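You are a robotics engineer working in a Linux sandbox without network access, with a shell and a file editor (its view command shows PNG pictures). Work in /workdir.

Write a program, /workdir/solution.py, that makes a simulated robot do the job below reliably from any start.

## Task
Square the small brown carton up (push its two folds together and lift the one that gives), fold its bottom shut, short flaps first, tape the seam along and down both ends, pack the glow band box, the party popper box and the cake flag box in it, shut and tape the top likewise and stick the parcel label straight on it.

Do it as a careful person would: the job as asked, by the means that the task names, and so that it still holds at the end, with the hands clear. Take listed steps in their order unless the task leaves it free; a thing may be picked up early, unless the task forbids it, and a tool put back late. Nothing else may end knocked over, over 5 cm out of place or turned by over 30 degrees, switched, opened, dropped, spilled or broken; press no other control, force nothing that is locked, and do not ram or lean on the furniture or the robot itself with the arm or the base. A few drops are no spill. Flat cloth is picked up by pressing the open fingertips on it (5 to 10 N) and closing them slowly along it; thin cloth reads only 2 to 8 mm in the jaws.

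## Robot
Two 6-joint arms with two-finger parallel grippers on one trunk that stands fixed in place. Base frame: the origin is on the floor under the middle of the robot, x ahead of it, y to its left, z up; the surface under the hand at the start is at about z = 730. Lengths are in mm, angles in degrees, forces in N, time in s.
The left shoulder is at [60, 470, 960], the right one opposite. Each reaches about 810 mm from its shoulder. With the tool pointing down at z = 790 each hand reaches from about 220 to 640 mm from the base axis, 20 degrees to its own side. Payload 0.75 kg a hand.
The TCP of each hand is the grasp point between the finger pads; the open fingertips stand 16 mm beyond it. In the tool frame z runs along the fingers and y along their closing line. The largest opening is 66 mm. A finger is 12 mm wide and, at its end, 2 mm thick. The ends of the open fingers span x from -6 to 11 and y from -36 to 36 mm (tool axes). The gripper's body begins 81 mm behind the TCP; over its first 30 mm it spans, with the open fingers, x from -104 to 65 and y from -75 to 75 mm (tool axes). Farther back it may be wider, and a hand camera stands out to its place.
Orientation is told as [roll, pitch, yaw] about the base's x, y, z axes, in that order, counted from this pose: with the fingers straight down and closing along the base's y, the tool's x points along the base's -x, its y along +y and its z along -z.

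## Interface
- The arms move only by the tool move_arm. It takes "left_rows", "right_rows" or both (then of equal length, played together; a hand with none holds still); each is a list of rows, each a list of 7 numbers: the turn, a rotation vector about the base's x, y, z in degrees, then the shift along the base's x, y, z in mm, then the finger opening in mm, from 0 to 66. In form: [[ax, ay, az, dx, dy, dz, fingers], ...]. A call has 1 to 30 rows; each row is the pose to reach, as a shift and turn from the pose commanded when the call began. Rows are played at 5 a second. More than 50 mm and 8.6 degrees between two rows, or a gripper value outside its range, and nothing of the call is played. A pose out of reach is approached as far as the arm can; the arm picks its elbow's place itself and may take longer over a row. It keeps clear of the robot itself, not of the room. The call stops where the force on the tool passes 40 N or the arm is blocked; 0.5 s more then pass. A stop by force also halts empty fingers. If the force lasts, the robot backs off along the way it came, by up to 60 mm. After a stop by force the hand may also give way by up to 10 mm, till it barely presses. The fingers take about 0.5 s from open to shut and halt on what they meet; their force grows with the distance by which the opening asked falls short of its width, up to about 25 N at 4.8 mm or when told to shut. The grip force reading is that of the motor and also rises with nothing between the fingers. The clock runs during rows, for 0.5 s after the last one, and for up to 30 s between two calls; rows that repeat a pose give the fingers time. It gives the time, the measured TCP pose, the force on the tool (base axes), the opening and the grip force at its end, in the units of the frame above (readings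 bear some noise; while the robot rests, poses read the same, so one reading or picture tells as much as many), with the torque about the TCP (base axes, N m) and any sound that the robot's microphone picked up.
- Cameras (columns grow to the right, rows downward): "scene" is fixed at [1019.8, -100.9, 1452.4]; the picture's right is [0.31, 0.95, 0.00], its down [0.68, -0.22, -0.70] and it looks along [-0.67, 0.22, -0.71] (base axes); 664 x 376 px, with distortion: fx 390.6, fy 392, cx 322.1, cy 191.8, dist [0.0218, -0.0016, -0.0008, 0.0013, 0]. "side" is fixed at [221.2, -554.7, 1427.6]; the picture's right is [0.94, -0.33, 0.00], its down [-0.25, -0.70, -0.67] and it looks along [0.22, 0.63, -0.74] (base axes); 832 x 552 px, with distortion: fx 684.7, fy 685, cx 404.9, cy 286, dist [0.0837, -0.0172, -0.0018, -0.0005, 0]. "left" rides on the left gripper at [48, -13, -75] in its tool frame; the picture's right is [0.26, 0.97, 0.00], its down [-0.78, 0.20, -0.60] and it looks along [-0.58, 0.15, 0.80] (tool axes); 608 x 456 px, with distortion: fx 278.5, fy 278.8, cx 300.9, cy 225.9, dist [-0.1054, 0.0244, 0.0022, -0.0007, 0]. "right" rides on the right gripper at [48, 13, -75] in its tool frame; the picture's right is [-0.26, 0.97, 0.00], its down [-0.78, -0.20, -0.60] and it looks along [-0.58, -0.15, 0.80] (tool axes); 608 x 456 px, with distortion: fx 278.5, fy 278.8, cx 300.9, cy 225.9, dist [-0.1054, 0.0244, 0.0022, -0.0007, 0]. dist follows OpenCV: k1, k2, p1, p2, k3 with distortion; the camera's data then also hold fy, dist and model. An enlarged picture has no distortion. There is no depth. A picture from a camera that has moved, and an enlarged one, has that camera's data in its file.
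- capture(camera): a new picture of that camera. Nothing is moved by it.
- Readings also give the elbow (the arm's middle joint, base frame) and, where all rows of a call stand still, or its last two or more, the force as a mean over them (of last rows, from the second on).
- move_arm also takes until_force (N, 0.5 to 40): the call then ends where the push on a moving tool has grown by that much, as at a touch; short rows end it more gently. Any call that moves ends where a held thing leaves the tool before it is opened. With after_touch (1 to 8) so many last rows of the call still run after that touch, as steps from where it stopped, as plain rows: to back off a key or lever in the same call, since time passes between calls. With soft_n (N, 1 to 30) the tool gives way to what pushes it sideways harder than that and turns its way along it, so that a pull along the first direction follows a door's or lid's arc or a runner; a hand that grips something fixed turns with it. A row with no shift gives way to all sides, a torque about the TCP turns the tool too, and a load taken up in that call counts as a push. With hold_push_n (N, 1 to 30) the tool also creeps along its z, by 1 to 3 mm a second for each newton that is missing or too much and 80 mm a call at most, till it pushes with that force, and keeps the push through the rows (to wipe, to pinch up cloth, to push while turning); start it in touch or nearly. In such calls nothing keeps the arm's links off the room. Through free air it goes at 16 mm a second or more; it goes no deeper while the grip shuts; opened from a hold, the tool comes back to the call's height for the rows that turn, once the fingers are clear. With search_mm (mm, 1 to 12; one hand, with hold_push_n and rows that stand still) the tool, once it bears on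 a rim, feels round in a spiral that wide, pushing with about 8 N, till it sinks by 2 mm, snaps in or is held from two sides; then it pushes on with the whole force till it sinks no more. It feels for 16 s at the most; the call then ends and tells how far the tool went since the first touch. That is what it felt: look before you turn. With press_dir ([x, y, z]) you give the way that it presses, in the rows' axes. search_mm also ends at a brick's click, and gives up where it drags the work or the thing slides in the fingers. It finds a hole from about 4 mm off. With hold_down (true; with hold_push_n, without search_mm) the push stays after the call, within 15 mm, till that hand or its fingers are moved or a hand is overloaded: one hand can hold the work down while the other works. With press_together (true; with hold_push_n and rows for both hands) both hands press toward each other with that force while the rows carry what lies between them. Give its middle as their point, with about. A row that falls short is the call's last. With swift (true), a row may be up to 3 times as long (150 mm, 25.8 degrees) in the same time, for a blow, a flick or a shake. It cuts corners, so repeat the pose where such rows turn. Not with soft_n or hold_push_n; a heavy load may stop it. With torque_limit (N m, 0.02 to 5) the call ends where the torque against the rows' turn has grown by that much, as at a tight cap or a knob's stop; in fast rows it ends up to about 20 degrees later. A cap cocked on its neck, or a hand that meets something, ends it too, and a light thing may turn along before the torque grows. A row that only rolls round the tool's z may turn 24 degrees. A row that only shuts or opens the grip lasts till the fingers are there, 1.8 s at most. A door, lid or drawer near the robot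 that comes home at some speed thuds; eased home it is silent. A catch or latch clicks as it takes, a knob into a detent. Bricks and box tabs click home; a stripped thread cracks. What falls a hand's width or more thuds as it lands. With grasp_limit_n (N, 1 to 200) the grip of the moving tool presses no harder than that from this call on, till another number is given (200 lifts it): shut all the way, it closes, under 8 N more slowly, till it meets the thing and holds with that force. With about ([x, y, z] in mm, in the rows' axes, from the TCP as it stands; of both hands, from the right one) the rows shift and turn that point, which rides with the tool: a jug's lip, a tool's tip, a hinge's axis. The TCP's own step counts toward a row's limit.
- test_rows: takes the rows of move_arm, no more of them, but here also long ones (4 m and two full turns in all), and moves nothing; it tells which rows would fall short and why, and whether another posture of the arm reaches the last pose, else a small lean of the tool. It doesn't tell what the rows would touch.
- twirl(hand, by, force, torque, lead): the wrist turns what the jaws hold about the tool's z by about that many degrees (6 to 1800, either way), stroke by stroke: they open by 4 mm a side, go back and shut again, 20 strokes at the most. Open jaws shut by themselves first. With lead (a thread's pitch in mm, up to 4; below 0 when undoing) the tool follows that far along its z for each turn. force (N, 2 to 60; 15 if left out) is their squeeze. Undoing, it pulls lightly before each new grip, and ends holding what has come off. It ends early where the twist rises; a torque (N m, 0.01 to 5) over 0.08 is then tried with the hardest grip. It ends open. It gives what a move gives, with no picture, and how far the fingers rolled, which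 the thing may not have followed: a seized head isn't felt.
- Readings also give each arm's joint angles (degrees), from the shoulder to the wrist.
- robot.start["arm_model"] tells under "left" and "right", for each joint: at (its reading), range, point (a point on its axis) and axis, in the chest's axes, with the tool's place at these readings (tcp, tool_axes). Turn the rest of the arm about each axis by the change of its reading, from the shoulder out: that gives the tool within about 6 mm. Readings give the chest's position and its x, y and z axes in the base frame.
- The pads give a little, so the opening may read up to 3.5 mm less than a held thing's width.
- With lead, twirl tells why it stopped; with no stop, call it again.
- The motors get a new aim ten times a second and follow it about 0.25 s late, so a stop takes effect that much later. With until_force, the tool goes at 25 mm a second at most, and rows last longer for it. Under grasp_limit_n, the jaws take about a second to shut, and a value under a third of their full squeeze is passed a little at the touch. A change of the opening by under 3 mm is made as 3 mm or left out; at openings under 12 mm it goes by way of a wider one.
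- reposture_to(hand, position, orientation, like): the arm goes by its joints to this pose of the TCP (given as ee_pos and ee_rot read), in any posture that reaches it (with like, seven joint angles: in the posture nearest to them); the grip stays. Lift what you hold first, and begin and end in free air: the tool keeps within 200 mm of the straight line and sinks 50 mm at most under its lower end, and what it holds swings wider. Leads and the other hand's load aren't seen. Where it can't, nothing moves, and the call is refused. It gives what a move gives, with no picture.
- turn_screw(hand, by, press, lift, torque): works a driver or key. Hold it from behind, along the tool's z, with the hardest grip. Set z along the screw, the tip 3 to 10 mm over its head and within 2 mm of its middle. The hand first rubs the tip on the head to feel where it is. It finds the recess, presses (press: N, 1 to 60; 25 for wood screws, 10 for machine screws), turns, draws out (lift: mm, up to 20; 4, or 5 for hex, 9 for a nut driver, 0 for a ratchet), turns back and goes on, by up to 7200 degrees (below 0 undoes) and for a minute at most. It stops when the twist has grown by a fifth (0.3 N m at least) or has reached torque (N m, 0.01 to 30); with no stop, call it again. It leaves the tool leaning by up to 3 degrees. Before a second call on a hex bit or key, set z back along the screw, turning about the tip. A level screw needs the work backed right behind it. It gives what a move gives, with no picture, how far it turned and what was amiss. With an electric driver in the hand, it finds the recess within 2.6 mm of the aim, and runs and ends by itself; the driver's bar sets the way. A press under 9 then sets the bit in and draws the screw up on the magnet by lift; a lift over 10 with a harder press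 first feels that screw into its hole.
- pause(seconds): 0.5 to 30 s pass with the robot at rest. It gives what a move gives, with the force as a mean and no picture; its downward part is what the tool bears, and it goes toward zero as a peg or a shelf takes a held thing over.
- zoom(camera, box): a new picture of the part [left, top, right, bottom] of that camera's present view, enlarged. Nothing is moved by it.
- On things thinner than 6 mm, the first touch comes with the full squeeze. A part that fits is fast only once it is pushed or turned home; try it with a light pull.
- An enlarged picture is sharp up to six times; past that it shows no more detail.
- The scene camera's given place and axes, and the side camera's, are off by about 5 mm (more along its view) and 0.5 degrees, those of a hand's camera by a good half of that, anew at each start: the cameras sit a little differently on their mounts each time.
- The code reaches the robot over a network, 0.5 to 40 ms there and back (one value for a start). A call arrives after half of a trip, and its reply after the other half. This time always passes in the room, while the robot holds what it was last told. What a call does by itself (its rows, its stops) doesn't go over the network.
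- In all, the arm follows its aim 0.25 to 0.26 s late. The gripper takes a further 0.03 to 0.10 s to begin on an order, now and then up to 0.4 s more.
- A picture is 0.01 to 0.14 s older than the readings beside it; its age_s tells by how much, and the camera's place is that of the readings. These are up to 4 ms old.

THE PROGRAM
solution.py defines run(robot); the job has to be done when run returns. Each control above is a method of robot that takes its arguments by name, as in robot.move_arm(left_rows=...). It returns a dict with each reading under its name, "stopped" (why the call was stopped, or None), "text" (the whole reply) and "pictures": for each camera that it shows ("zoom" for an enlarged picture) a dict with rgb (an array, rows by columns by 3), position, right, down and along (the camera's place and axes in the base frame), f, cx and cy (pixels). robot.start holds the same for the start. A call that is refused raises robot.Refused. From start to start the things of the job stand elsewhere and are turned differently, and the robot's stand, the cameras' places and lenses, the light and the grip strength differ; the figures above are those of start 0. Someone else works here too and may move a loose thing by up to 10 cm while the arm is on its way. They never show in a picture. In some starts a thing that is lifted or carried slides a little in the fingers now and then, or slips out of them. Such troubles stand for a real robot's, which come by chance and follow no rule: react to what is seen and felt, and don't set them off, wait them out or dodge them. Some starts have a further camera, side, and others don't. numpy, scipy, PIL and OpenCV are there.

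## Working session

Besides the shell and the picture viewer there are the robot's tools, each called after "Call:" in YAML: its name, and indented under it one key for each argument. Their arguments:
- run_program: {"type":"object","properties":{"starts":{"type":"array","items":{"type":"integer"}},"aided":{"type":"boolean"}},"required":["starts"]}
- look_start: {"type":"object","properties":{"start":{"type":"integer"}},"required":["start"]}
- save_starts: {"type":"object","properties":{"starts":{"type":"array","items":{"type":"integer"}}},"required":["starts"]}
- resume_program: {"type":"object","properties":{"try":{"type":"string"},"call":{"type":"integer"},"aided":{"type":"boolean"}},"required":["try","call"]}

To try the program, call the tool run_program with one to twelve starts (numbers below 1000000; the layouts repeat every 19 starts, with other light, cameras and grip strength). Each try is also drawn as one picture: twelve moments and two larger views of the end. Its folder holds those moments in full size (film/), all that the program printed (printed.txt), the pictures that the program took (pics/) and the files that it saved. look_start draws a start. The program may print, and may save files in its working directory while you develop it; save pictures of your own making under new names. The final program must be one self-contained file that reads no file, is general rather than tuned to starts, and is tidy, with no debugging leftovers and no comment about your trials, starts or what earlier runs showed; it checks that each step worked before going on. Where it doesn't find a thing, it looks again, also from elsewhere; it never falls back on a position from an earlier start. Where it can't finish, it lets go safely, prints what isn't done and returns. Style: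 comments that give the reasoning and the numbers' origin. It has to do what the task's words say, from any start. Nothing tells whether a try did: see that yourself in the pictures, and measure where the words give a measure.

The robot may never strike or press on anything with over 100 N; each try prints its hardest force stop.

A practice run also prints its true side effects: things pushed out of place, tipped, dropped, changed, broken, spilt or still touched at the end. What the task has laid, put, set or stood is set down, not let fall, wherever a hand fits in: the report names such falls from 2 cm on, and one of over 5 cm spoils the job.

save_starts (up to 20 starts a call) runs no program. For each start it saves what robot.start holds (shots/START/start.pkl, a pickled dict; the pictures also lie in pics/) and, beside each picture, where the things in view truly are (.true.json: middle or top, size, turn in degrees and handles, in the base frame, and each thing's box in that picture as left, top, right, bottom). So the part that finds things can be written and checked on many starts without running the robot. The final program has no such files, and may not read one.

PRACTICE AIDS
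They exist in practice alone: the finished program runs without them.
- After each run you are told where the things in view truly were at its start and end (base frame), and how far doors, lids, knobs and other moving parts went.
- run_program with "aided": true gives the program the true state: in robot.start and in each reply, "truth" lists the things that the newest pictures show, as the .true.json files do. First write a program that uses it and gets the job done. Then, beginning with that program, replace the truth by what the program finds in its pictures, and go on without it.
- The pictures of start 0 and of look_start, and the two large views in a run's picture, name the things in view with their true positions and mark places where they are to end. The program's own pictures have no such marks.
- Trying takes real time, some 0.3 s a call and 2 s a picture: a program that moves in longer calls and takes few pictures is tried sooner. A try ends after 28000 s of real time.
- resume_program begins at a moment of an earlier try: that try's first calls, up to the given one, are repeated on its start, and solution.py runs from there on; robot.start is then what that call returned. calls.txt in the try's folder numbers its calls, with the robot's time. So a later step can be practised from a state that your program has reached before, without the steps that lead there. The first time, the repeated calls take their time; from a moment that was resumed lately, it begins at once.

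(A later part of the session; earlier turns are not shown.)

```bash
cd /workdir/w; cat core.py
```

```text
import copy
import functools
import itertools
import re
import numpy as np, cv2
from scipy.spatial.transform import Rotation
from scipy.optimize import least_squares
from scipy import sparse
from scipy.spatial.distance import cdist
from scipy.sparse.csgraph import connected_components

HANDS = ('left', 'right')
SIDE = {'left': 1, 'right': -1}
OTHER = {'left': 'right', 'right': 'left'}
X, Y, Z = np.eye(3)
DOWN = np.diag([-1., 1, -1])
TABLE = 730.


class Trouble(Exception):
    """A step did not work."""


class Stopped(Trouble):
    """The robot ended a move early."""


class Dropped(Trouble):
    """What a hand carried has left it."""


def turn(vector):
    return Rotation.from_rotvec(np.asarray(vector, float), degrees=True).as_matrix()


def rotvec(R):
    return Rotation.from_matrix(R).as_rotvec(degrees=True)


def Rx(a):
    c, s = cos(a), sin(a)
    return np.array([[1, 0, 0], [0, c, -s], [0, s, c]])


def Ry(a):
    c, s = cos(a), sin(a)
    return np.array([[c, 0, s], [0, 1, 0], [-s, 0, c]])


def Rz(a):
    c, s = cos(a), sin(a)
    return np.array([[c, -s, 0], [s, c, 0], [0, 0, 1]])


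def cos(a):
    return np.cos(np.radians(a))


def sin(a):
    return np.sin(np.radians(a))


def atan2(y, x):
    return np.degrees(np.arctan2(y, x))


def wrap(a, period=360.):
    return (a + period / 2) % period - period / 2


def norm(v):
    return float(np.linalg.norm(v))


def unit(v):
    return np.asarray(v, float) / norm(v)


def vec(*values):
    return np.array(values, float)


def heading(az):
    return vec(cos(az), sin(az), 0)


def lean(az, tilt, roll=0.):
    return Rz(az) @ Ry(-tilt) @ DOWN @ Rz(roll)


def tip(place, R, at=(0, 0, 16)):
    """The TCP pose that brings the point `at` of the tool to a place."""
    return place - R @ vec(*at), R


def tool(z, y):
    z = unit(z)
    y = unit(y - z * (z @ y))
    return np.column_stack([np.cross(y, z), y, z])


SIGN = {'left': -1, 'right': 1}
LIMITS = np.array([[-175, 175], [-104, 70], [2, 178], [-175, 175], [-105, 126], [-175, 175]], float)
STIFFNESS = np.array([3.6, 7., 5.5, 1.3, 2., .25])
UPPER, KINK, FORE, HAND = np.hypot(60, 300), atan2(60, 300), 300., 199.7


# How far the trunk truly stands from where it is read, as calibration finds it.
STAND = np.zeros(3)


def shoulder(h):
    return vec(60, -470 * SIGN[h], 960) + STAND


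def links(h, q):
    s = SIGN[h]
    upper = Rz(s * q[0]) @ Ry(q[1])
    fore = upper @ Ry(q[2])
    elbow = shoulder(h) + upper @ vec(60, 0, 300)
    wrist = elbow + FORE * fore[:, 2]
    R = fore @ Rz(s * q[3]) @ Ry(q[4]) @ Rz(s * q[5])
    return elbow, wrist, wrist + HAND * R[:, 2], R


def forward(h, q):
    return links(h, q)[2:]


def inverse(h, p, R, near=None):
    s = SIGN[h]
    w = p - HAND * R[:, 2] - shoulder(h)
    c = (w @ w - UPPER ** 2 - FORE ** 2) / (2 * UPPER * FORE)
    if abs(c) > 1:
        return None
    bend, waist = np.degrees(np.arccos(c)), atan2(w[1], w[0])
    rise = atan2(np.hypot(w[0], w[1]), w[2]) - atan2(FORE * sin(bend), UPPER + FORE * c)
    M = (Rz(waist) @ Ry(rise + bend)).T @ R
    q = vec(s * waist, rise - KINK, bend + KINK, s * atan2(M[1, 2], M[0, 2]),
            np.degrees(np.arccos(np.clip(M[2, 2], -1, 1))), s * atan2(M[2, 1], -M[2, 0]))
    if near is None:
        return q
    return min((near + wrap(o - near) for o in (q, flip(q))), key=lambda o: np.abs(o - near).sum())


def flip(q):
    """The same tool pose with the wrist bent the other way."""
    return wrap(q * vec(1, 1, 1, 1, -1, 1) + vec(0, 0, 0, 180, 0, 180))


def solve(h, p, R, flipped=False):
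    q = inverse(h, p, R)
    return flip(q) if flipped and q is not None else q


def wrench(force, at=(0, 0, 0)):
    return np.r_[force, np.cross(at, force) / 1000]


def give(h, q, push):
    if not np.any(push):
        return np.zeros(6)
    p, R = forward(h, q)
    moved = [forward(h, q + step) for step in np.eye(6) * .01]
    levers = np.array([np.r_[(p1 - p) / 1000, np.radians(rotvec(R1 @ R.T))] for p1, R1 in moved]) / np.radians(.01)
    return levers @ push / STIFFNESS


def margin(q):
    return -180. if q is None else float(min((q - LIMITS[:, 0]).min(), (LIMITS[:, 1] - q).min()))


class Arms:
    def __init__(self, robot):
        self.robot, self.last, STAND[:] = robot, robot.start, 0
        self.offset = {h: np.zeros(6) for h in HANDS}
        self.friction = {h: np.ones(6) for h in HANDS}
        self.sag = {h: np.zeros(6) for h in HANDS}
        self.grip = {h: self.last[h + '_width'] for h in HANDS}
        self.load = dict.fromkeys(HANDS)
        self.aim, self.push, self.sent, self.sense, self.trim = {}, {}, {}, {}, {}
        self.heard = []
        for h in HANDS:
            self.adopt(h)

    def call(self, name, **arguments):
        try:
            self.last = getattr(self.robot, name)(**arguments)
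        except self.robot.Refused as refusal:
            raise Trouble(f'the robot refused a move: {refusal}')
        self.heard += ' '.join(re.findall(r'heard: (.*)', self.last['text'])).replace(',', ' ').split()
        return self.last['stopped']

    def reading(self, h):
        coarse = np.delete(np.array(self.last[h + '_joint angles'], float), 2)
        R = Rotation.from_euler('xyz', self.last[h + '_ee_rot'], degrees=True).as_matrix() @ DOWN
        fine = inverse(h, self.last[h + '_ee_pos'] + STAND, R, coarse)
        return coarse if fine is None or np.abs(fine - coarse).max() > .5 else fine

    def joints(self, h):
        return self.reading(h) + self.offset[h]

    def pose(self, h):
        return forward(h, self.joints(h))

    def goal(self, h):
        return forward(h, self.aim[h])

    def error(self, h):
        return self.pose(h)[0] - self.goal(h)[0]

    def width(self, h):
        return self.last[h + '_width']

    def adopt(self, h):
        self.aim[h], self.sent[h] = self.joints(h), self.reading(h)
        self.sense[h], self.trim[h], self.push[h] = np.zeros(6), np.zeros(6), np.zeros(6)

    def correct(self, h, offset):
        self.aim[h], self.offset[h] = self.aim[h] + offset - self.offset[h], offset

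    def lag(self, h, q, sense):
        out = np.hypot(*(links(h, q)[1] - shoulder(h))[:2])
        middle = vec(0, .11 + .0023 * out, .385, 0, .075, 0) + self.sag[h]
        band = vec(.205, .62 + .00077 * out, .505, .3, .295, .3) * self.friction[h]
        return middle - sense * band + self.trim[h]

    def gauge(self):
        home, lags, model = dict(self.aim), [], []
        for side in (1, -1):
            self.play([{h: (home[h] + side * t, self.grip[h], np.zeros(6)) for h in HANDS}
                       for t in (-1, -.5, 0, .5, 1, 1.3, 1.5, 1.5)])
            lags.append({h: self.reading(h) - self.sent[h] for h in HANDS})
            model.append({h: self.lag(h, self.aim[h], side) for h in HANDS})
        for h in HANDS:
            self.friction[h] *= np.clip((lags[1][h] - lags[0][h]) / (model[1][h] - model[0][h]), .4, 2)
            self.sag[h] += np.clip((lags[0][h] + lags[1][h] - model[0][h] - model[1][h]) / 2, -.4, .4)

    def jump(self, h, q):
        sense, self.trim[h] = np.sign(q - self.aim[h]), np.zeros(6)
        sent = q - self.offset[h] - self.lag(h, q, sense)
        p, R = forward(h, sent)
        stopped = self.call('reposture_to', hand=h, position=(p - STAND).tolist(), like=np.insert(sent, 2, 0).tolist(),
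                            orientation=Rotation.from_matrix(R @ DOWN).as_euler('xyz', degrees=True).tolist())
        self.aim[h], self.sent[h], self.sense[h] = q, sent, sense
        if stopped or np.abs(self.joints(h) - q).max() > 6:
            self.adopt(h)
            raise Stopped(f'the {h} arm did not take its posture')

    def plan(self, way, step, twist):
        hands = [h for h in HANDS if any(h in stop for stop in way)]
        now = {h: (*self.goal(h), self.grip[h], self.push[h]) for h in hands}
        q, rows = dict(self.aim), []
        for stop in way:
            to = {h: [a if b is None else b for a, b in zip(now[h], (*stop.get(h, ()), *[None] * 4))] for h in hands}
            for h in hands:
                to[h][3] = to[h][3] if len(to[h][3]) == 6 else wrench(to[h][3])
            spin = {h: rotvec(to[h][1] @ now[h][1].T) for h in hands}
            count = int(max(max(norm(to[h][0] - now[h][0]) / step, norm(spin[h]) / twist,
                                norm(to[h][3] - now[h][3]) / 4) for h in hands) - 1e-6) + 1
            for t in np.arange(1, count + 1) / count:
                for h in hands:
                    p = now[h][0] + t * (to[h][0] - now[h][0])
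                    q[h] = inverse(h, p, turn(t * spin[h]) @ now[h][1], q[h])
                    if q[h] is None or margin(q[h] - self.offset[h]) < 1:
                        raise Trouble(f'the {h} arm does not reach {np.round(p)}')
                rows.append({h: (q[h], *(now[h][k] + t * (to[h][k] - now[h][k]) for k in (2, 3))) for h in hands})
            now = to
        return rows

    def play(self, rows, **options):
        hands = list(rows[0])
        sent, sense, steps = dict(self.sent), dict(self.sense), []
        wish = {h: self.aim[h] + give(h, self.aim[h], self.push[h]) for h in hands}
        for row in rows:
            before = dict(sent)
            for h, (q, _, push) in row.items():
                q = q + give(h, q, push)
                sense[h] = np.clip(sense[h] + (q - wish[h]) / .05, -1, 1)
                wish[h], sent[h] = q, q - self.offset[h] - self.lag(h, q, sense[h])
            ends = [(forward(h, before[h]), forward(h, sent[h])) for h in hands]
            parts = int(max(max(norm(b[0] - a[0]) / 48, norm(rotvec(b[1] @ a[1].T)) / 8.3) for a, b in ends)) + 1
            for t in np.arange(1, parts + 1) / parts:
                steps.append({h: (before[h] + t * (sent[h] - before[h]), sense[h], *row[h]) for h in hands})
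        held = {h: (self.sent[h], self.sense[h], self.aim[h], self.grip[h], self.push[h]) for h in HANDS}
        for _ in range(len(steps) // 30 + 6):
            batch, arguments = steps[:30], {}
            for h in batch[0]:
                p0, R0 = forward(h, self.sent[h])
                poses = [(*forward(h, s[h][0]), s[h][3]) for s in batch]
                arguments[h + '_rows'] = [np.r_[rotvec(R @ R0.T), p - p0, np.clip(g, 0, 66)].tolist() for p, R, g in poses]
            stopped = self.call('move_arm', **arguments, **options)
            if stopped:
                for h in HANDS:
                    self.adopt(h)
                if 'left the tool' not in stopped:
                    raise Stopped(stopped)
                if any(self.load[h] is not None and self.width(h) < 8 for h in HANDS):
                    raise Dropped(stopped)
                row = re.search(r'row (\d+)', stopped)
                steps = [{**held, **s} for s in steps[min(int(row.group(1)) if row else 1, len(steps)) - 1:]]
                continue
            for h in batch[0]:
                self.sent[h], self.sense[h], self.aim[h], self.grip[h], self.push[h] = batch[-1][h]
            steps = steps[30:]
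            if not steps:
                return
        raise Stopped('the move was ended again and again')

    def move(self, way, step=40., twist=7., **options):
        self.play(self.plan(way, step, twist), **options)

    def go(self, h, p=None, R=None, g=None, push=None, **options):
        self.move([{h: (p, R, g, push)}], **options)

    def shift(self, h, by, **options):
        self.go(h, self.goal(h)[0] + by, **options)

    def settle(self, *hands, within=.7, tries=2):
        for _ in range(tries):
            back, there = {}, {}
            for h in hands:
                if within < norm(self.error(h)) < 8:
                    miss = self.aim[h] - self.joints(h)
                    side = np.where(self.sense[h] < 0, -1., 1.)
                    again = (miss * side < -.03) | (np.abs(self.sense[h]) < 1)
                    self.trim[h] = self.trim[h] - np.clip(miss, -.6, .6)
                    back[h] = (self.aim[h] - .4 * side * again, self.grip[h], self.push[h])
                    there[h] = (self.aim[h], self.grip[h], self.push[h])
            if back:
                self.play([back, back, there])
```

```bash
cd /workdir/w; sed -n 1,400p job.py
```

```text
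# ---------------------------------------------------------------- looking

TOUR = [(-11, -25, 115, 22, 78, -130), (-12, -13, 135, 91, 60, -125), (-13, -9, 126, 76, 57, -33),
        (30, 10, 110, 35, 55, -45), (32, 23, 64, 12, 81, -111), (5, 5, 100, 0, 72, 0), (48, 0, 95, -12, 62, -20),
        (74, -8, 100, -33, 72, -4), (68, -15, 130, -89, 41, 41), (47, 24, 59, -10, 83, 91),
        (75, -12, 119, -42, 83, 116), (43, 39, 64, -22, 106, 98), (40, 15, 100, -5, 50, 60)]


class Watcher(Traveller):
    """Arms that look at things with their hand cameras."""

    def __init__(self, robot):
        super().__init__(robot)
        self.rig, self.things, self.carton = None, {}, None

    def picture(self, h):
        view = View(h, self.robot.capture(camera=h)['pictures'][h], {k: self.reading(k) for k in HANDS})
        return self.without_other_arm(self.rig.place(view)) if self.rig else view

    def without_other_arm(self, view):
        h = OTHER[view.name]
        q = view.readings[h] + self.offset[h]
        view.hide(arm_balls(h, q, self.width(h)))
        view.hide(np.c_[np.linspace(shoulder(h), links(h, q)[0], 9), np.full(9, 45)])
        return view

    def calibrate(self):
        self.room['unseen'] = [Block((500, 0, TABLE + 50), np.eye(3), (1000, 2000, 100))]
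        views = []
        for q in TOUR:
            self.travel(dict.fromkeys(HANDS, vec(*q)), dict.fromkeys(HANDS, 66))
            if not views:
                for h in HANDS:
                    self.jump(h, self.aim[h] + 1)
            views += [self.picture(h) for h in HANDS]
        self.rig = Rig(views[:2])
        if min(self.rig.fit(views).values()) < 300:
            raise Trouble('the hand cameras could not be calibrated')
        for h in HANDS:
            self.correct(h, self.rig.error[h][:6])
        self.travel(dict.fromkeys(HANDS, vec(30, 10, 100, 20, 55, -45)))
        self.gauge()
        views = [self.without_other_arm(view) for view in views]
        STAND[2] = -height_error(views)
        for view in views:
            view.p = view.p + STAND
        for x, y, slope in ((400, 340, 21), (320, 200, 25), (500, 250, 35), (400, 340, 40), (None, 0, 0)):
            things = find_things(views)
            if len(things) == len(COLOURS):
                break
            if x is None:
                raise Trouble('not found: ' + ', '.join(name for name in COLOURS if name not in things))
            views += self.watch({h: self.station(h, vec(x, s * y, TABLE), 440, 180 - s * 40, slope) for h, s in SIDE.items()})
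        for name, thing in things.items():
            self.note(name, thing)
        self.room['other things'] = strangers(views, things)
        del self.room['unseen']

    def note(self, name, thing):
        self.things[name] = thing
        self.room[name] = thing.blocks()
        if name == 'carton':
            self.carton = thing

    def station(self, h, target, distance, bearing, slope):
        """A pose whose camera sees the target clear of the fingers, from that bearing and that far off the
        vertical. What is out of reach is looked at from nearer to the robot."""
        for nearer in range(0, 200, 20):
            for turned in (0, 15, -15, 30, -30):
                offset = distance * (sin(slope) * heading(bearing + turned) + cos(slope) * Z) - nearer * unit(vec(1, 0, .3))
                bearing_, slope_ = atan2(offset[1], offset[0]), np.degrees(np.arccos(offset[2] / norm(offset)))
                R = lean(bearing_ + 180, slope_ - 21) if slope > 30 else \
                    turn(np.cross(Z, unit(offset)) * 57.3 - np.cross(Z, heading(bearing + turned)) * 21) @ lean(bearing + turned + 180, 0)
                stop = (target + offset - R @ self.rig.mount[h][0], R, 66)
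                q = solve(h, *stop[:2])
                if comfort(h, q) > 12 and q[4] > 15 and self.ease([{h: stop}], without=()) > 25:
                    return stop
        raise Trouble(f'the {h} hand finds no place to look from')

    def watch(self, stations):
        self.approach(stations)
        self.play([{h: (self.aim[h], 66, np.zeros(6)) for h in stations}])
        return [self.picture(h) for h in stations]

    def see_carton(self, hands=HANDS, steep=False, **expected):
        guess, views = self.carton.but(**expected), []
        self.note('carton', guess)
        target = vec(*guess.place, guess.c[2] + 10)
        for bearing, slope in [(20, 31)] * steep + [(25, 48), (-25, 48), (0, 35)]:
            views += self.watch({h: self.station(h, target, 420, 90 * SIDE[h] + bearing, slope) for h in hands})
            carton = fit_carton(views, guess) if len(views) > 1 else None
            if carton:
                self.note('carton', carton)
                return views
        raise Trouble('the carton is not to be seen as it should be')

    def see(self, name, h, bearing):
        guess, views = self.things[name], []
        for distance, turned, slope in ((300, 0, 21), (380, 40, 30), (380, -40, 30)):
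            views += self.watch({h: self.station(h, guess.centre, distance, bearing + turned, slope)})
            thing = fit_thing(name, views, guess, [self.things[board] for board in BOARDS])
            if thing:
                self.note(name, thing)
                return thing
        raise Trouble(f'the {name} is not to be seen')

    def still_there(self, name, *hands):
        return stays(name, [self.picture(h) for h in hands], self.things[name])


# ---------------------------------------------------------------- the job

# Where the carton stands for folding, taping and packing: both hands reach all round it there.
SPOT = vec(350, 0, 0)


def drag_stop(carton, height):
    """Open fingertips of both hands over the flat carton, which is 9 and 13 mm high there."""
    c = vec(*carton.place, TABLE + height)
    return {'left': (*tip(c + 135 * carton.u + 9 * Z, lean(carton.az + 180, 0)), 50),
            'right': (*tip(c - 115 * carton.u + 13 * Z, lean(carton.az, 0)), 50)}


class Squaring:
    """The hands' poses while the carton is pushed open from its present shear and slides to the right."""

    CORNER = (-5, 0, 16)

    def __init__(self, carton, slide):
        self.carton, self.slide, self.felt = carton, slide, {h: np.zeros(3) for h in HANDS}

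    def fold(self, shear):
        """The left fold, which stays on the table."""
        carton = self.carton
        gone = np.diff(np.interp([carton.shear, shear], [15, 75], [0, self.slide]))[0]
        return vec(*carton.place, TABLE) + (110 + 75 * cos(carton.shear) - gone) * carton.u

    def notch(self, shear):
        return self.fold(shear) - (220 + 150 * cos(shear)) * self.carton.u + 150 * sin(shear) * Z

    def left(self, shear, gap=-2., up=1., force=0., down=0.):
        u, tilt = self.carton.u, np.interp(shear, [45, 100], [20, 60])
        place = self.fold(shear) + (gap + 3.5 * sin(shear)) * u + (12 * sin(tilt) + up) * Z + self.felt['left']
        push = -force * cos(min(shear, 45)) * u - down * Z
        return {'left': (*tip(place, lean(self.carton.az + 180, tilt), self.CORNER), 50, push)}

    def right(self, shear, gap=-2., up=1., force=0., slant=None):
        u, slant = self.carton.u, min(shear, 45) if slant is None else slant
        place = self.notch(shear) - gap * u + up * Z + self.felt['right']
        return {'right': (*tip(place, lean(self.carton.az, 22), self.CORNER), 50, force * (cos(slant) * u - sin(slant) * Z))}

    def top(self, shear, force=0., up=0.):
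        """The left fingertips flat on the upper wall."""
        place = self.notch(shear) + 180 * self.carton.u + (5 + up + self.felt['left'][2]) * Z
        return {'left': (*tip(place, lean(self.carton.az + 180, 10), (2, 0, 16)), 50, -force * Z)}

    def both(self, shear, gap=-2., up=1., force=0.):
        return {**self.left(shear, gap, up, force), **self.right(shear, gap, up, force)}

    def result(self):
        return self.carton.but(place=self.fold(90) - 110 * self.carton.u, shear=90.)


def clamp_stop(c, az, rolled, hold, gap, force=0., up=0.):
    """Flat fingertips against both ends of the carton, which has been rolled away from the robot by that angle."""
    M, stop = Rz(az - 90) @ Ry(rolled), {}
    for h, s in SIDE.items():
        place = c + M @ vec(hold[0], s * (113.7 + gap), hold[1]) + up * Z
        stop[h] = (*tip(place, M @ Ry(-45) @ lean(-90 * s, 80), (-4, 0, 16)), 50, -s * force * heading(az))
    return stop


def flap_hand(h, az, tilt, folded, far=False):
    """A hand that leans in over an end of the carton, turned with a long flap: the way out across that flap,
    the tool's axes, and the side of the finger that is outside."""
    out = heading(az - 90) * (1 if far else -1)
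    R = turn(np.cross(out, Z) * folded) @ lean(az + 90 + 90 * SIDE[h], tilt)
    return out, R, np.sign(R[:, 1] @ out)


def hold_stop(carton, up=0., force=0., tilt=20.):
    """The left hand's open fingertips on both long flaps, one on each side of the seam."""
    return {'left': (*tip(carton.c + 80 * carton.u + (52 + up) * Z, lean(carton.az + 180, tilt), (7, 0, 16)), 66, -force * Z)}


def gun_grasp(gun, raised=0.):
    """The upright tool on the gun's handle, which has been raised by that angle about the gun's nose."""
    nose = gun.centre + gun.R @ vec(150, -18, -29)
    return nose + gun.R @ Ry(raised) @ vec(-206, 0, 24), gun.R @ DOWN @ Rz(180)


def reachable_gun(gun):
    """The gun, turned about its grip by as little as keeps the last joint off its stop during the lift.
    Jaws that close askew by that much turn the gun with them."""
    for twist in (0, 3, -3, 6, -6, 9, -9, 12, -12):
        grip = gun_grasp(gun)[0]
        turned = Gun(grip + Rz(twist) @ (gun.centre - grip), Rz(twist) @ gun.R)
        way = [solve('right', *gun_grasp(turned, raised)) for raised in (0, 40, 70)]
        if min(margin(q) for q in way) > 5.5 and way[0][5] * way[-1][5] > 0:
            return turned
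    raise Trouble('the tape gun is out of reach')


def gun_stop(held, roller, az, slope, force=(0, 0, 0)):
    """The tool pose that puts the gun's roller at a place, bound for az, with the handle raised by slope."""
    ahead = heading(az)
    x, y = -cos(slope) * ahead - sin(slope) * Z, cos(slope) * Z - sin(slope) * ahead
    R = np.column_stack([x, y, np.cross(x, y)]) @ held.R.T
    p = roller - R @ held.at(Gun.ROLLER)
    return {'right': (p, R, 0, wrench(vec(*force), roller - p) + wrench(3.5 * Z, R @ held.at(Gun.WEIGHT)))}


def label_stop(edge, az, grasp, along=0., up=0., opening=34, pitch=25., back=0.):
    """The left fingertips by the label's free edge; the label runs toward az. grasp holds the hand's heading
    from that direction and its roll. The pads pitch about the label's cross axis only, as its edge can't twist."""
    R = turn(heading(az + 90) * pitch) @ lean(az + grasp[0], 90, grasp[1])
    return {'left': (*tip(edge + along * heading(az) + up * Z - back * heading(az + grasp[0]), R), opening)}


def dab_stop(place, up, force=0.):
    return {'right': (*tip(place + up * Z, lean(90, 20), (7, 0, 16)), 0, -force * Z)}


class Packer(Watcher):
    PEEL = ((15, 6), (15, 16), (12, 35), (5, 60), (-10, 90), (-20, 120))
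    LAY = ((27, 90), (27, 60), (27, 45), (22, 35), (17, 22), (15, 10), (14, 4))
    # For each box: the hand, its place in the carton (along u and v), the tool's tilt toward the robot and
    # toward the hand's own side, and how far its middle lies ahead of the TCP.
    PACKING = {'glow band box': ('right', 0, 44, 20, 10, 0), 'party popper box': ('left', 53, -23, -10, 4, -28),
               'cake flag box': ('left', -60, -23, -10, 20, 30)}

    def __init__(self, robot):
        super().__init__(robot)
        self.gun_home = self.held_gun = None

    def steps(self):
        return [('looking round', self.calibrate), ('squaring the carton', self.square),
                ('standing it bottom up', self.stand_up),
                ('folding the short bottom flaps', self.fold_short), ('shutting the bottom', self.shut),
                ('taping the bottom', self.tape_half), ('turning it round', self.turn_round),
                ('taping the rest of the bottom', self.tape_half), ('turning it over', self.turn_over),
                ('spreading the top flaps', self.spread),
                *((f'packing the {name}', lambda name=name: self.pack(name)) for name in BOXES),
                ('folding the short top flaps', self.fold_short), ('shutting the top', self.shut),
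                ('taping the top', self.tape_half), ('turning it round', self.turn_round),
                ('taping the rest of the top', self.tape_half), ('sticking the label on', self.label)]

    # ------------------------------------------------------------ squaring

    def squaring_room(self, plan):
        carton, done = plan.carton, plan.result()
        way = [plan.both(carton.shear, 7)] + [plan.both(a) for a in (20, 45, 60, 75, 90) if a > carton.shear]
        way += [plan.left(90, 12, 8), plan.left(90, 20, 40), plan.top(135)]
        rim = moved(np.array(lattice((-127, 0, 127), (-185, -90, 90, 185), [0], 0), float), vec(*carton.place, TABLE + 4), Rz(carton.az - 90))
        rim = np.vstack([rim, rim + vec(0, 0, 60, 0)])
        sheet = gaps(rim, self.blocks('table', 'carton')).min() if carton.shear < 15 else 99
        return min(self.ease(way), sheet, self.ease([clamp_stop(done.c, done.az, 0, (-12, 35), 15)], HANDS) + 4)

    def best_squaring(self, cartons):
        def merit(plan):
            far = norm(plan.carton.place - self.carton.place) + abs(plan.carton.az - self.carton.az)
            askew = norm(plan.result().place - (370, -10)) + 3 * abs(plan.carton.az - 88) + plan.slide
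            return min(self.squaring_room(plan), 20) - far / 100 - askew / 25
        return max((Squaring(carton, slide) for carton in cartons for slide in (100, 120, 140)), key=merit)

    def drag(self, goal):
        start = self.carton
        between = [start.but(place=start.place + k * (goal.place - start.place), az=start.az + k * (goal.az - start.az))
                   for k in (.25, .5, .75, 1)]
        self.approach(drag_stop(start, 40))
        if not self.still_there('carton', *HANDS):
            return self.see_carton()
        self.move([drag_stop(start, 12), drag_stop(start, -6)], step=10)
        pressed = {h: self.error(h) for h in HANDS}
        self.move([drag_stop(carton, -6) for carton in between], step=10)
        behind = {h: (self.error(h) - pressed[h]) * (X + Y) for h in HANDS}
        self.move([{h: (self.goal(h)[0] - behind[h],) for h in HANDS}, drag_stop(goal, 4), drag_stop(goal, 50)], step=12)
        self.see_carton(place=goal.place, az=goal.az)

    def square(self):
        self.see_carton()
        for attempt in range(8):
            if self.carton.shear < 15:
                goal = self.best_squaring(self.carton.but(place=(x, y), az=az) for x in range(324, 461, 32)
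                                          for y in range(-20, 61, 20) for az in range(60, 121, 12))
                for size in (1, .5):
                    near = itertools.product((0, -16 * size, 16 * size), (0, -10 * size, 10 * size), (0, -6 * size, 6 * size))
                    goal = self.best_squaring(goal.carton.but(place=goal.carton.place + (x, y), az=goal.carton.az + az)
                                              for x, y, az in near)
                for _ in range(3):
                    if self.squaring_room(self.best_squaring([self.carton])) > min(12, self.squaring_room(goal) - 3):
                        break
                    self.drag(goal.carton)
            self.push_open(self.best_squaring([self.carton]), (3.1, 2.2, 3.8, 1.4)[attempt % 4])
            if self.carton.shear > 78:
                return
        raise Trouble('the carton does not stay open')

    def pinch_folds(self, plan, height):
        u = plan.carton.u
        self.move([plan.both(2, 7, 14), {**plan.left(2, 7, -3.5), **plan.right(2, 7, -4.2)}], step=8)
        plan.felt = {h: (self.error(h)[2] - 3.5) * Z + (9 + self.error('left') @ u) * u for h in HANDS}
        asked = height - 1.5
        for _ in range(5):
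            self.move([{**plan.left(2, up=-1, down=4), **plan.right(2, gap, asked)} for gap in (10, -5)], step=3)
            plan.felt['right'] += (3 + self.error('right') @ u) * u
            self.move([{**plan.left(2, -2, -1, 9, 6), **plan.right(2, -2, asked, 15)}], step=3)
            miss = asked + self.error('right')[2] - height
            if abs(miss) < 1.2:
                break
            asked -= np.clip(.7 * miss, -1.5, 1.5)
        self.move([{**plan.left(a, -2, -1, force, 6), **plan.right(a, -2, asked, 20)} for a, force in ((4, 12), (10, 14))], step=4)

    def push_open(self, plan, height):
        start, u = plan.carton.shear, plan.carton.u
        if self.squaring_room(plan) < -3:
            raise Trouble('there is no room to square the carton')
        self.approach(plan.both(start, 7, 40))
        if not self.still_there('carton', *HANDS):
            return self.see_carton()
        if start < 15:
            self.pinch_folds(plan, height)
        else:
            self.move([plan.both(start, 12, 4), plan.both(start, 7), plan.both(start, force=3), plan.both(start, force=8)], step=4)
        at = max(start, 10)
        for angles in ((15, 20), (25, 30, 35, 40, 45), (50, 55, 60, 65, 70), (75, 80, 85, 90)):
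            if at < 50 and (self.error('right') - self.error('left')) @ u > 7:
                self.move([plan.both(at, 4, 10), plan.both(at, 7, 60)], step=15)
                return self.see_carton()
            way = [plan.both(a, force=np.interp(a, [15, 45, 75], [20, 12, 8])) for a in angles if a > at]
            if way:
                self.move(way, step=4 if angles[0] < 20 else 8)
                at = angles[-1]
        self.move([plan.right(95, 0, force=10, slant=60), plan.right(104, 2, force=19, slant=88)], step=8)
        self.move([plan.left(90, 12, 8), plan.left(90, 54, 175), plan.top(104, up=20)], step=20)
        self.move([plan.top(104, 8), {**plan.top(112, 14), **plan.right(112, 2, force=6, slant=90)},
                   {**plan.top(116, 14), **plan.right(112, 10, 20)}], step=5)
        self.move([{**plan.top(125, 12), **plan.right(100, 30, 50)}] + [plan.top(135, 10)] * 8, step=6)
        self.move([plan.top(a, force) for a, force in ((130, 7), (120, 6), (110, 5), (100, 3), (92, 1))] + [plan.top(88, up=60)], step=8)
        self.see_carton(place=plan.result().place, shear=88.)

    # ------------------------------------------------------------ turning the carton

    def roll(self, goal, hold, height):
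        """Lift the carton between flat fingertips and roll it a quarter turn away from the robot."""
        start = self.carton

        def at(k, z, gap=0., force=14., up=0.):
            place = start.place + k * (goal.place - start.place)
            return clamp_stop(vec(*place, z), start.az + k * (goal.az - start.az), 90 * k, hold, gap, force, up)

        low, end = start.c[2], goal.c[2]
        self.approach(at(0, low, 25, 0, 60), flipped=HANDS)
        self.move([at(0, low, 15, 0)])
        self.settle(*HANDS)
        self.move([at(0, low)], step=4)
        self.move([at(k, height) for k in np.linspace(0, 1, 15)] + [at(1, end + 15)], step=20)
        self.move([at(1, end - 1), at(1, end - 1, 0, 0), at(1, end, 15, 0)], step=4)
        self.move([at(1, end, 35, 0, 30), at(1, end, 45, 0, 110)])
        self.carton = goal
        self.see_carton()

    def stand_up(self):
        self.roll(Carton(SPOT - 15 * X, 81.), (-12, 35), 915)

    def turn_over(self):
        self.roll(Carton((470, 10), 90., lying=True, lower=90.), (-48, 12), 895)
        start, goal = self.carton, Carton(SPOT + 10 * X, 85., lower=90.)

        def at(k, opening, lift=0., back=0., up=0.):
            M = Rz(start.az + k * (goal.az - start.az) - 90) @ Ry(90 * k)
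            c = vec(*(start.place + k * (goal.place - start.place)), TABLE + lift + 78.5 * cos(90 * k) + 52 * sin(90 * k))
            R = M @ lean(0, 59)
            return {h: (c + M @ vec(-110, s * 111.7, 20) - back * R[:, 2] + up * Z, R, opening) for h, s in SIDE.items()}

        self.approach(at(0, 40, back=55, up=30))
        self.move([at(0, 40, back=50), at(0, 40)], step=12)
        self.settle(*HANDS)
        self.move([at(0, 0), at(0, 0), at(0, 0)], grasp_limit_n=200)
        self.move([at(k, 0, 18) for k in np.linspace(0, 1, 13)], step=15)
        self.move([at(1, 0, -1)], step=5)
        self.move([at(1, 40, -1)] * 3 + [at(1, 40, up=50)], step=15)
        self.carton = goal
        self.see_carton()

    def shove(self, place, by):
        """Slide and turn the shut carton between the pads of two fingers. Both hands reach it only
        while the line between them lies within 45 degrees of the robot's y."""
        def at(c, line, out, force=0., up=0.):
            stop = {}
            for h, s in SIDE.items():
                side, pad = s * heading(line), (1, s * 33, 16)
                R = tool(-sin(33) * side - cos(33) * Z, heading(line))
                stop[h] = (*tip(c + out * side + (32 + up) * Z, R, pad), 66, wrench(-force * side, R @ pad))
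            return stop

        for _ in range(6):
            start = self.carton
```

```bash
cd /workdir/w; sed -n 400,776p job.py
```

```text
            start = self.carton
            quarters = int(np.ceil(((42 if by >= 0 else 48) - start.az) / 90))
            line, half = start.az + 90 * quarters, (113.5, 78.5)[quarters % 2]
            part, end = np.clip(by, min(0, 45 - line), max(0, 135 - line)), vec(*place[:2], start.c[2])
            self.approach(at(start.c, line, half + 15, 0, 40))
            self.move([at(start.c, line, half + 12)], step=20)
            self.move([at(start.c, line, half, 7)], step=6)
            self.move([at(start.c + k * (end - start.c), line + k * part, half, 7) for k in np.linspace(0, 1, 10)], step=20, twist=5)
            self.move([at(end, line + part, half), at(end, line + part, half + 10), at(end, line + part, half + 8, 0, 40)], step=12)
            self.see_carton(place=end, az=start.az + part)
            by -= self.carton.az - start.az
            if abs(by) < 5 and norm(self.carton.place - place[:2]) < 20:
                self.note('carton', self.carton.but(az=self.carton.az % 180))
                return
        raise Trouble('the carton does not turn')

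    def turn_round(self):
        self.shove(SPOT, 264 - self.carton.az)

    # ------------------------------------------------------------ flaps

    def fold_short(self):
        carton, u = self.carton, self.carton.u
        deepest = 130 if carton.lower else 135

        def at(angle, reach, tilt, out=0., up=0.):
            stop = {}
            for h, s in SIDE.items():
                place = carton.c + s * u * (111.7 + out - reach * sin(angle) + 1.75 * cos(angle)) \
                    + Z * (46.2 + up + reach * cos(angle) + 1.75 * sin(angle))
                stop[h] = (*tip(place, tool(-s * sin(tilt) * u - cos(tilt) * Z, u), (0, -s * 35, 16)), 66)
            return stop

        self.approach(at(0, 55, 15, 25, 50))
        self.move([at(0, 55, 15, 15)])
        self.settle(*HANDS)
        self.move([at(a, np.interp(a, [0, 60], [55, 38]), np.interp(a, [60, 135], [15, 22]))
                   for a in [*range(0, 121, 15), deepest]] + [at(deepest, 38, 22)] * 5, step=8)
        self.move([at(a, 38, 20) for a in (120, 100, 80, 60)] + [at(30, 70, 15, 20, 60)], step=15)
        self.see_carton(upper=(62, carton.upper[1], 62, carton.upper[3]))

    def shut(self):
        def edge(h, inward, up=0., out=0., force=0., folded=0., flap_force=0., over=None):
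            across, R, outer = flap_hand(h, carton.az, 56, folded)
            normal, hinge = across * cos(folded) + Z * sin(folded), carton.c + 50.3 * Z + 76.7 * across
            place = hinge + SIDE[h] * (110 + out) * carton.u + (up - 1) * Z - inward * across
            opening = 66 if over is None else min(66, (hinge - place) @ normal - 10.25 - over)
            contact = vec(15.2, -outer * (opening / 2 + 12), -17)
            push = wrench(-force * Z, R @ contact) + wrench(-flap_force * normal, R @ vec(0, outer * opening / 2, 0))
            return {h: (*tip(place, R, contact), opening, push)}

        def both(*where, **how):
            return {**edge('left', *where, **how), **edge('right', *where, **how)}

        def withdraw(h):
            (p, R), opening = self.goal(h), self.grip[h]
            self.move([{h: (p + 5 * Z, R, opening + 12, 0 * Z)}, {h: (p + 8 * Z - 65 * R[:, 2], R, opening + 16)}], step=10)
            self.shift(h, 60 * Z)

        def near(angle, force=0., up=0.):
            across, R, _ = flap_hand('right', carton.az, 22, (angle - 90) * .6)
            normal = across * cos(angle) + Z * sin(angle)
            place = carton.c - 35 * carton.u + across * (76.7 - 52 * sin(angle)) + Z * (50.3 + 52 * cos(angle) + up)
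            return {'right': (*tip(place + 1.75 * normal, R, (7, 0, 16)), 0, -force * unit(normal + Z))}

        def far(angle, force=0., out=0., up=0.):
            across, R, outer = flap_hand('left', carton.az, 35, 0, far=True)
            normal, reach = across * cos(angle) + Z * sin(angle), np.interp(angle, [0, 90], [55, 43])
            place = carton.c + 80 * carton.u + across * (76.7 - reach * sin(angle)) + Z * (50.3 + reach * cos(angle) + up)
            return {'left': (*tip(place + (1.75 + out) * normal, R, (7, outer * 33, 16)), 66, -force * normal)}

        carton = self.carton
        self.approach(both(54, 46, 50))
        self.move([both(54, 46, 3), both(74, 44)], step=15)
        self.settle(*HANDS)
        self.move([both(74, 10, force=3), both(74, 0, force=7), both(74, 0, force=13)], step=6)
        self.move([both(74, force=13, folded=a, flap_force=np.interp(a, [0, 40], [1, 3]), over=np.interp(a, [0, 40, 62], [0, 5, 10]))
                   for a in (10, 20, 30, 40, 50, 56, 62)], step=6, twist=4)
        withdraw('right')
        self.see_carton(['right'], upper=(88, carton.upper[1], 86, 60))
        carton = self.carton
        self.approach(near(55, up=50))
        self.move([near(55, up=10)], step=25)
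        self.move([near(60, 3), near(72, 7)], step=5)
        withdraw('left')
        self.move([near(80, 10), near(90, 20)], step=5)
        self.note('carton', carton.but(upper=(90, carton.upper[1], 90, 90)))
        self.approach(far(-10, 0, 20, 50))
        self.move([far(-10, 0, 15)], step=25)
        self.move([far(a, np.interp(a, [0, 40, 90], [1, 6, 14])) for a in range(0, 91, 10)], step=6)
        self.move([hold_stop(carton, 0, 20, 35), near(90), near(90, up=20)], step=8)
        self.shift('right', 70 * Z - 70 * carton.u)
        self.move([hold_stop(carton, 0, 20)])
        self.see_carton(['right'], upper=(90, 90, 90, 90))

    # ------------------------------------------------------------ tape

    def wind(self, tool_down_to):
        """Turn the wrist with the gun hanging under the upright tool, where its weight keeps it on its stop."""
        q = solve('right', vec(370, -400, 1030), DOWN)
        for roll in (self.aim['right'][5], tool_down_to):
            self.travel({'right': np.r_[q[:5], roll]})

    def take_gun(self):
        h = 'right'
        for attempt in range(5):
            before = self.things['tape gun']
            gun = self.see('tape gun', h, before.yaw)
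            if self.gun_home is None or attempt == 0 and norm(gun.centre - before.centre) > 35:
                self.gun_home = gun
            gun = reachable_gun(gun)
            p, R = gun_grasp(gun)
            self.approach({h: (p + 70 * Z, R, 66)})
            if not self.still_there('tape gun', h):
                continue
            self.move([{h: (p + 35 * Z, R, 50)}, {h: (p,)}], step=12)
            self.settle(h)
            self.move([{h: (p, R, 0)}] * 5, grasp_limit_n=14)
            if 17 < self.width(h) < 29:
                self.held_gun = HeldGun.hanging(HeldGun.STOP)
                self.load[h], self.room['tape gun'] = self.held_gun.balls(), []
                try:
                    self.move([{h: (gun_grasp(gun, a)[0] + 10 * Z,)} for a in (10, 20, 30, 40, 55)], step=12)
                    self.move([{h: ()}] * 3 + [{h: (gun_grasp(gun, 70)[0] + 10 * Z,)}], step=12, grasp_limit_n=200)
                    self.shift(h, 50 * Z - 40 * unit((p - shoulder(h)) * (X + Y)))
                    if self.width(h) > 17:
                        return
                except Dropped:
                    pass
                self.load[h] = None
                self.note('tape gun', gun)
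            self.move([{h: (None, None, 50)}] * 3)
            self.shift(h, 70 * Z)
        raise Trouble('the tape gun can not be picked up')

    def put_gun(self):
        h, gun = 'right', reachable_gun(self.gun_home)
        p, R = gun_grasp(gun, 55)
        self.wind(solve(h, p, R)[5])
        self.approach({h: (p + 60 * Z, R, 0)})
        self.move([{h: (p + 25 * Z,)}] + [{h: (gun_grasp(gun, a)[0],)} for a in range(50, -1, -10)], step=11)
        self.settle(h)
        self.move([{h: (None, None, 50)}] * 3)
        self.load[h] = None
        self.shift(h, 90 * Z)
        self.note('tape gun', gun)

    def tape_half(self):
        for _ in range(4):
            carton = self.carton
            if not self.push['left'].any():
                self.approach(hold_stop(carton, 65))
                self.move([hold_stop(carton, 12), hold_stop(carton, 0, 5), hold_stop(carton, 0, 20)], step=6)
                self.note('carton', carton.but(upper=(90, 90, 90, 90)))
            self.take_gun()
            for _ in range(3):
                if not self.aim_gun() or self.strip():
                    break
            self.put_gun()
            self.go('left', self.goal('left')[0] + 3 * Z, push=0 * Z, step=6)
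            self.shift('left', 70 * Z)
            tape = tape_along(self.see_carton(), self.carton)
            if tape[8:12].all():
                self.note('carton', self.carton.but(upper=(90, 90, 90, 90), taped=True))
                if tape[7:14].all():
                    return
        raise Trouble('the tape does not stick')

    def gun_at(self, along, up, slope, force=0 * Z, az=None, aside=0.):
        """The roller's axis so far along the seam and over the carton's upper face, bound for the right end."""
        carton = self.carton
        roller = carton.c + along * carton.u + aside * carton.v + (52.5 + up) * Z
        return gun_stop(self.held_gun, roller, (az or carton.az) + 180, slope, force)

    def aim_gun(self):
        h, ready = 'right', self.gun_at(-90, 50, 15)
        if self.aim[h][5] < 60:
            self.wind(solve(h, *ready[h][:2])[5])
        self.approach(ready)
        self.move([ready])
        seen = fit_held_gun([self.picture(k) for k in HANDS], self.pose(h))
        if seen and seen.hang > 42:
            self.held_gun = HeldGun.hanging(seen.hang, 0, *(seen.centre @ seen.R)[::2])
        return seen and seen.hang > 42

    def strip(self):
        h, at, u = 'right', self.gun_at, self.carton.u
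        square = min(self.carton.az + self.carton.shear - 90, 95)
        self.move([at(15, 40, 15)], step=25)
        self.settle(h)
        self.heard = []
        self.move([at(15, 12, 15), at(15, -10, 15, -7 * Z)], step=4)
        self.move([at(-104, -10, 15, -7 * Z)], step=6)
        on_top = self.heard.count('rip') > 2 and 'snap' not in self.heard
        self.move([at(-112, 2, 15, -6 * Z), at(-138.5, 5, 12)], step=4, twist=3)
        wall = -125.5
        for aside in (-3, -17, 11):
            self.move([at(wall - 13, -11, 5, 0 * u, square, aside)], step=4, twist=3)
            self.heard = []
            for _ in range(4):
                self.move([{**at(wall, -11, 5, 9 * u, square, aside), 'left': (None, None, None, -20 * Z - 4 * u)}], step=3)
                p, R = self.pose(h)
                off = (p + R @ self.held_gun.at(Gun.ROLLER) - self.carton.c) @ u - wall
                wall += min(off, 4)
                if abs(off) < 1.5:
                    break
            self.move([at(wall, -56, 5, 9 * u, square, aside)], step=4)
            on_wall = self.heard.count('rip') > 1
            self.move([{**at(wall - 10, -56, 5, 0 * u, square, aside), 'left': (None, None, None, -20 * Z)}], step=8)
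            if on_wall or not on_top:
                break
        self.move([at(wall - 110, -20, 10, az=min(self.carton.az, 84))], step=8)
        self.shift(h, 40 * u + 90 * Z)
        return on_top and on_wall

    # ------------------------------------------------------------ packing

    def spread(self):
        carton = self.carton

        def at(out, z):
            return {h: (*tip(carton.c + s * out * carton.v + z * Z, lean(carton.az + 90 + 90 * s, 30), (2, 0, 16)), 0)
                    for h, s in SIDE.items()}

        self.approach(at(58, 155))
        self.move([at(60, 100)], step=15)
        self.move([at(75, 100), at(100, 98), at(100, 98), at(100, 98)], step=6)
        self.move([at(60, 100), at(60, 155)], step=15)
        self.see_carton(upper=(0, -8, 0, -8))

    def pack(self, name):
        h, along, across, tilt, pitch, ahead = self.PACKING[name]
        (length, width, height), carton = BOXES[name], self.carton
        inside = turn(-tilt * carton.u) @ lean(carton.az + 90 + 90 * SIDE[h], pitch)
        roll = solve(h, carton.c + along * carton.u + 100 * Z, inside)[5]

        def facing(box):
            options = [(solve(h, box.centre + 20 * Z, lean(az, pitch)), az) for az in (box.yaw, box.yaw + 180)]
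            return min(options, key=lambda o: 999 if comfort(h, o[0]) < 0 else abs(o[0][5] - roll))[1]

        for _ in range(5):
            box = self.see(name, h, facing(self.things[name]) + 180)
            R = lean(facing(box), pitch)
            p = box.centre + (height / 2 - 1) * Z - ahead * heading(facing(box))
            middle = (box.centre - p) @ R
            self.approach({h: (p + 50 * Z, R, 66)})
            self.go(h, p + 30 * Z, g=min(66, width + 20))
            self.settle(h)
            if not self.still_there(name, h):
                self.shift(h, 40 * Z)
                continue
            self.go(h, p, step=8)
            self.go(h, g=0, grasp_limit_n=12)
            self.go(h)
            if abs(self.width(h) - width) < 6:
                self.load[h] = moved(np.array(lattice(np.linspace(-1, 1, 7) * (length / 2 - 20), [0], [0], 27), float),
                                     middle, R.T @ box.R)
                self.room[name] = []
                try:
                    self.go(h, p + 170 * Z, step=20)
                    if self.width(h) > width - 8:
                        break
                except Dropped:
                    pass
                self.load[h] = None
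                self.note(name, box)
            self.move([{h: (None, None, 66)}] * 3)
            self.shift(h, 60 * Z)
        else:
            raise Trouble(f'the {name} can not be picked up')

        floor = TABLE + 9 + width / 2 * abs(sin(tilt)) + height / 2 * cos(tilt)
        clear = np.clip(along, length / 2 - 95, 95 - length / 2)

        def at(shift, up, opening=0):
            return {h: (*tip(vec(*carton.place, floor + up) + shift * carton.u + across * carton.v, inside, middle), opening)}

        self.approach(at(clear, 185))
        self.picture(OTHER[h])
        self.move([at(clear, 55)], step=15)
        self.move([at(along, 50), at(along, 0)], step=8)
        self.move([at(along, 0, width + 8)] * 3)
        self.load[h] = None
        self.move([at(along, 25, width + 8), at(clear, 35, width + 8), at(clear, 185, width + 8)], step=12, grasp_limit_n=200)
        self.see_carton(steep=True)

    # ------------------------------------------------------------ label

    def label_places(self, carton):
        """The free edge's place and the label's direction for a label lengthwise on either long flap."""
        for side in (1, -1):
            for az in (carton.az + 180, carton.az):
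                for shift in (0, 15):
                    yield carton.c + 52.5 * Z + side * 35 * carton.v - (57 + shift) * heading(az), az

    def laying_room(self, carton, edge, az, grasp, flipped):
        way = [label_stop(edge, az, grasp, along, up, 0, 18) for along, up in (self.LAY[0], self.LAY[-1])]
        way.append(label_stop(edge, az, grasp, 14, 8, 10, 18, back=35))
        if any(q is None or q[4] < 14 for q in (solve('left', *stop['left'][:2]) for stop in way)):
            return -99
        dabs = [{**way[1], **dab_stop(edge + reach * heading(az), 0)} for reach in (62, 97)]
        return min(self.ease(way + dabs, flipped, ('carton',)), self.ease(way, flipped, blocks=carton.blocks(), fingers=False) + 10)

    def laying(self, carton, grasp):
        """The room, the wrist's side, the free edge's place and the label's direction for the best way to lay it."""
        options = [(min(15, self.laying_room(carton, *place, grasp, flipped)), flipped, *place)
                   for place in self.label_places(carton) for flipped in (['left'], [])]
        return max(options, key=lambda option: option[0])

    def label_plan(self, label):
        edge, plans = label.at((-57, 0, 0)), []
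        cartons = [self.carton] + [self.carton.but(place=(x, 10), az=az) for x in (380, 410) for az in (50, 70, 90, 110)]
        for grasp in itertools.product((0, 15, -15, 30, -30, 45, -45, 60, -60, 70, -70), (90, -90)):
            way = [label_stop(edge, label.yaw, grasp, -20, up) for up in (60, 6)]
            way += [label_stop(edge, label.yaw, grasp, *stop) for stop in self.PEEL]
            room, flipped = max((min(self.ease(way, flipped, ('label feeder',)), 15), flipped) for flipped in (['left'], []))
            if room > 3 and min(solve('left', *stop['left'][:2])[4] for stop in way) > 14:
                for carton in cartons:
                    cost = abs(grasp[0]) / 15 + (carton is not self.carton) * (3 + abs(carton.az - self.carton.az) / 30)
                    plans.append((min(room, self.laying(carton, grasp)[0]) - cost, grasp, flipped, carton))
                if max(plan[0] for plan in plans) > 8:
                    break
        if not plans:
            raise Trouble('the label is out of reach')
        return max(plans, key=lambda plan: plan[0])[1:]

    def label(self):
        h = 'left'
        label = self.things['label feeder']
        label = self.see('label feeder', h, 90).label()
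        grasp, flipped, carton = self.label_plan(label)
        if carton is not self.carton:
            self.shove(carton.place, carton.az - self.carton.az)
        edge = label.at((-57, 0, 0))
        self.approach(label_stop(edge, label.yaw, grasp, -20, 60), flipped)
        self.move([label_stop(edge, label.yaw, grasp, -20, 6), label_stop(edge, label.yaw, grasp, -10, 6)], step=10)
        self.settle(h)
        self.picture(h)
        self.move([label_stop(edge, label.yaw, grasp, *self.PEEL[0])], step=6)
        self.move([label_stop(edge, label.yaw, grasp, *self.PEEL[0], 0)] * 4)
        self.move([label_stop(edge, label.yaw, grasp, *stop, 0) for stop in self.PEEL], step=6)
        p, R = self.goal(h)
        droop = [p + (reach + 10) * heading(label.yaw) - reach * .65 * Z + side * heading(label.yaw + 90)
                 for reach in (30, 60, 90) for side in (-20, 20)]
        self.load[h] = np.c_[(np.array(droop) - p) @ R, np.full(6, 22)]
        self.picture(h)

        _, flipped, edge, az = self.laying(self.carton, grasp)
        ahead = heading(az)

        def at(along, up, opening=0, back=0.):
            return label_stop(edge, az, grasp, along, up, opening, 18, back)

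        def dab(reach):
            self.move([dab_stop(edge + reach * ahead, up, force) for up, force in ((12, 0), (0, 3), (0, 8), (12, 0))], step=6)

        self.approach(at(*self.LAY[0]), flipped)
        self.move([at(*self.LAY[1])], step=10)
        self.settle(h)
        self.picture(h)
        self.watch({'right': self.station('right', edge + 57 * ahead, 300, -90, 35)})
        self.move([at(*stop) for stop in self.LAY[2:]], step=4)
        self.approach(dab_stop(edge + 97 * ahead, 50))
        dab(97)
        dab(62)
        self.move([at(14, 8, 10)] * 3 + [at(14, 8, 10, 35)], step=4)
        self.load[h] = None
        self.move([at(14, 50, 10, 90)], step=15)
        dab(17)
        self.move([dab_stop(edge + 17 * ahead, 70)])
        self.see_carton(steep=True)


def run(robot):
    packer = Packer(robot)
    for name, step in packer.steps():
        step()
```

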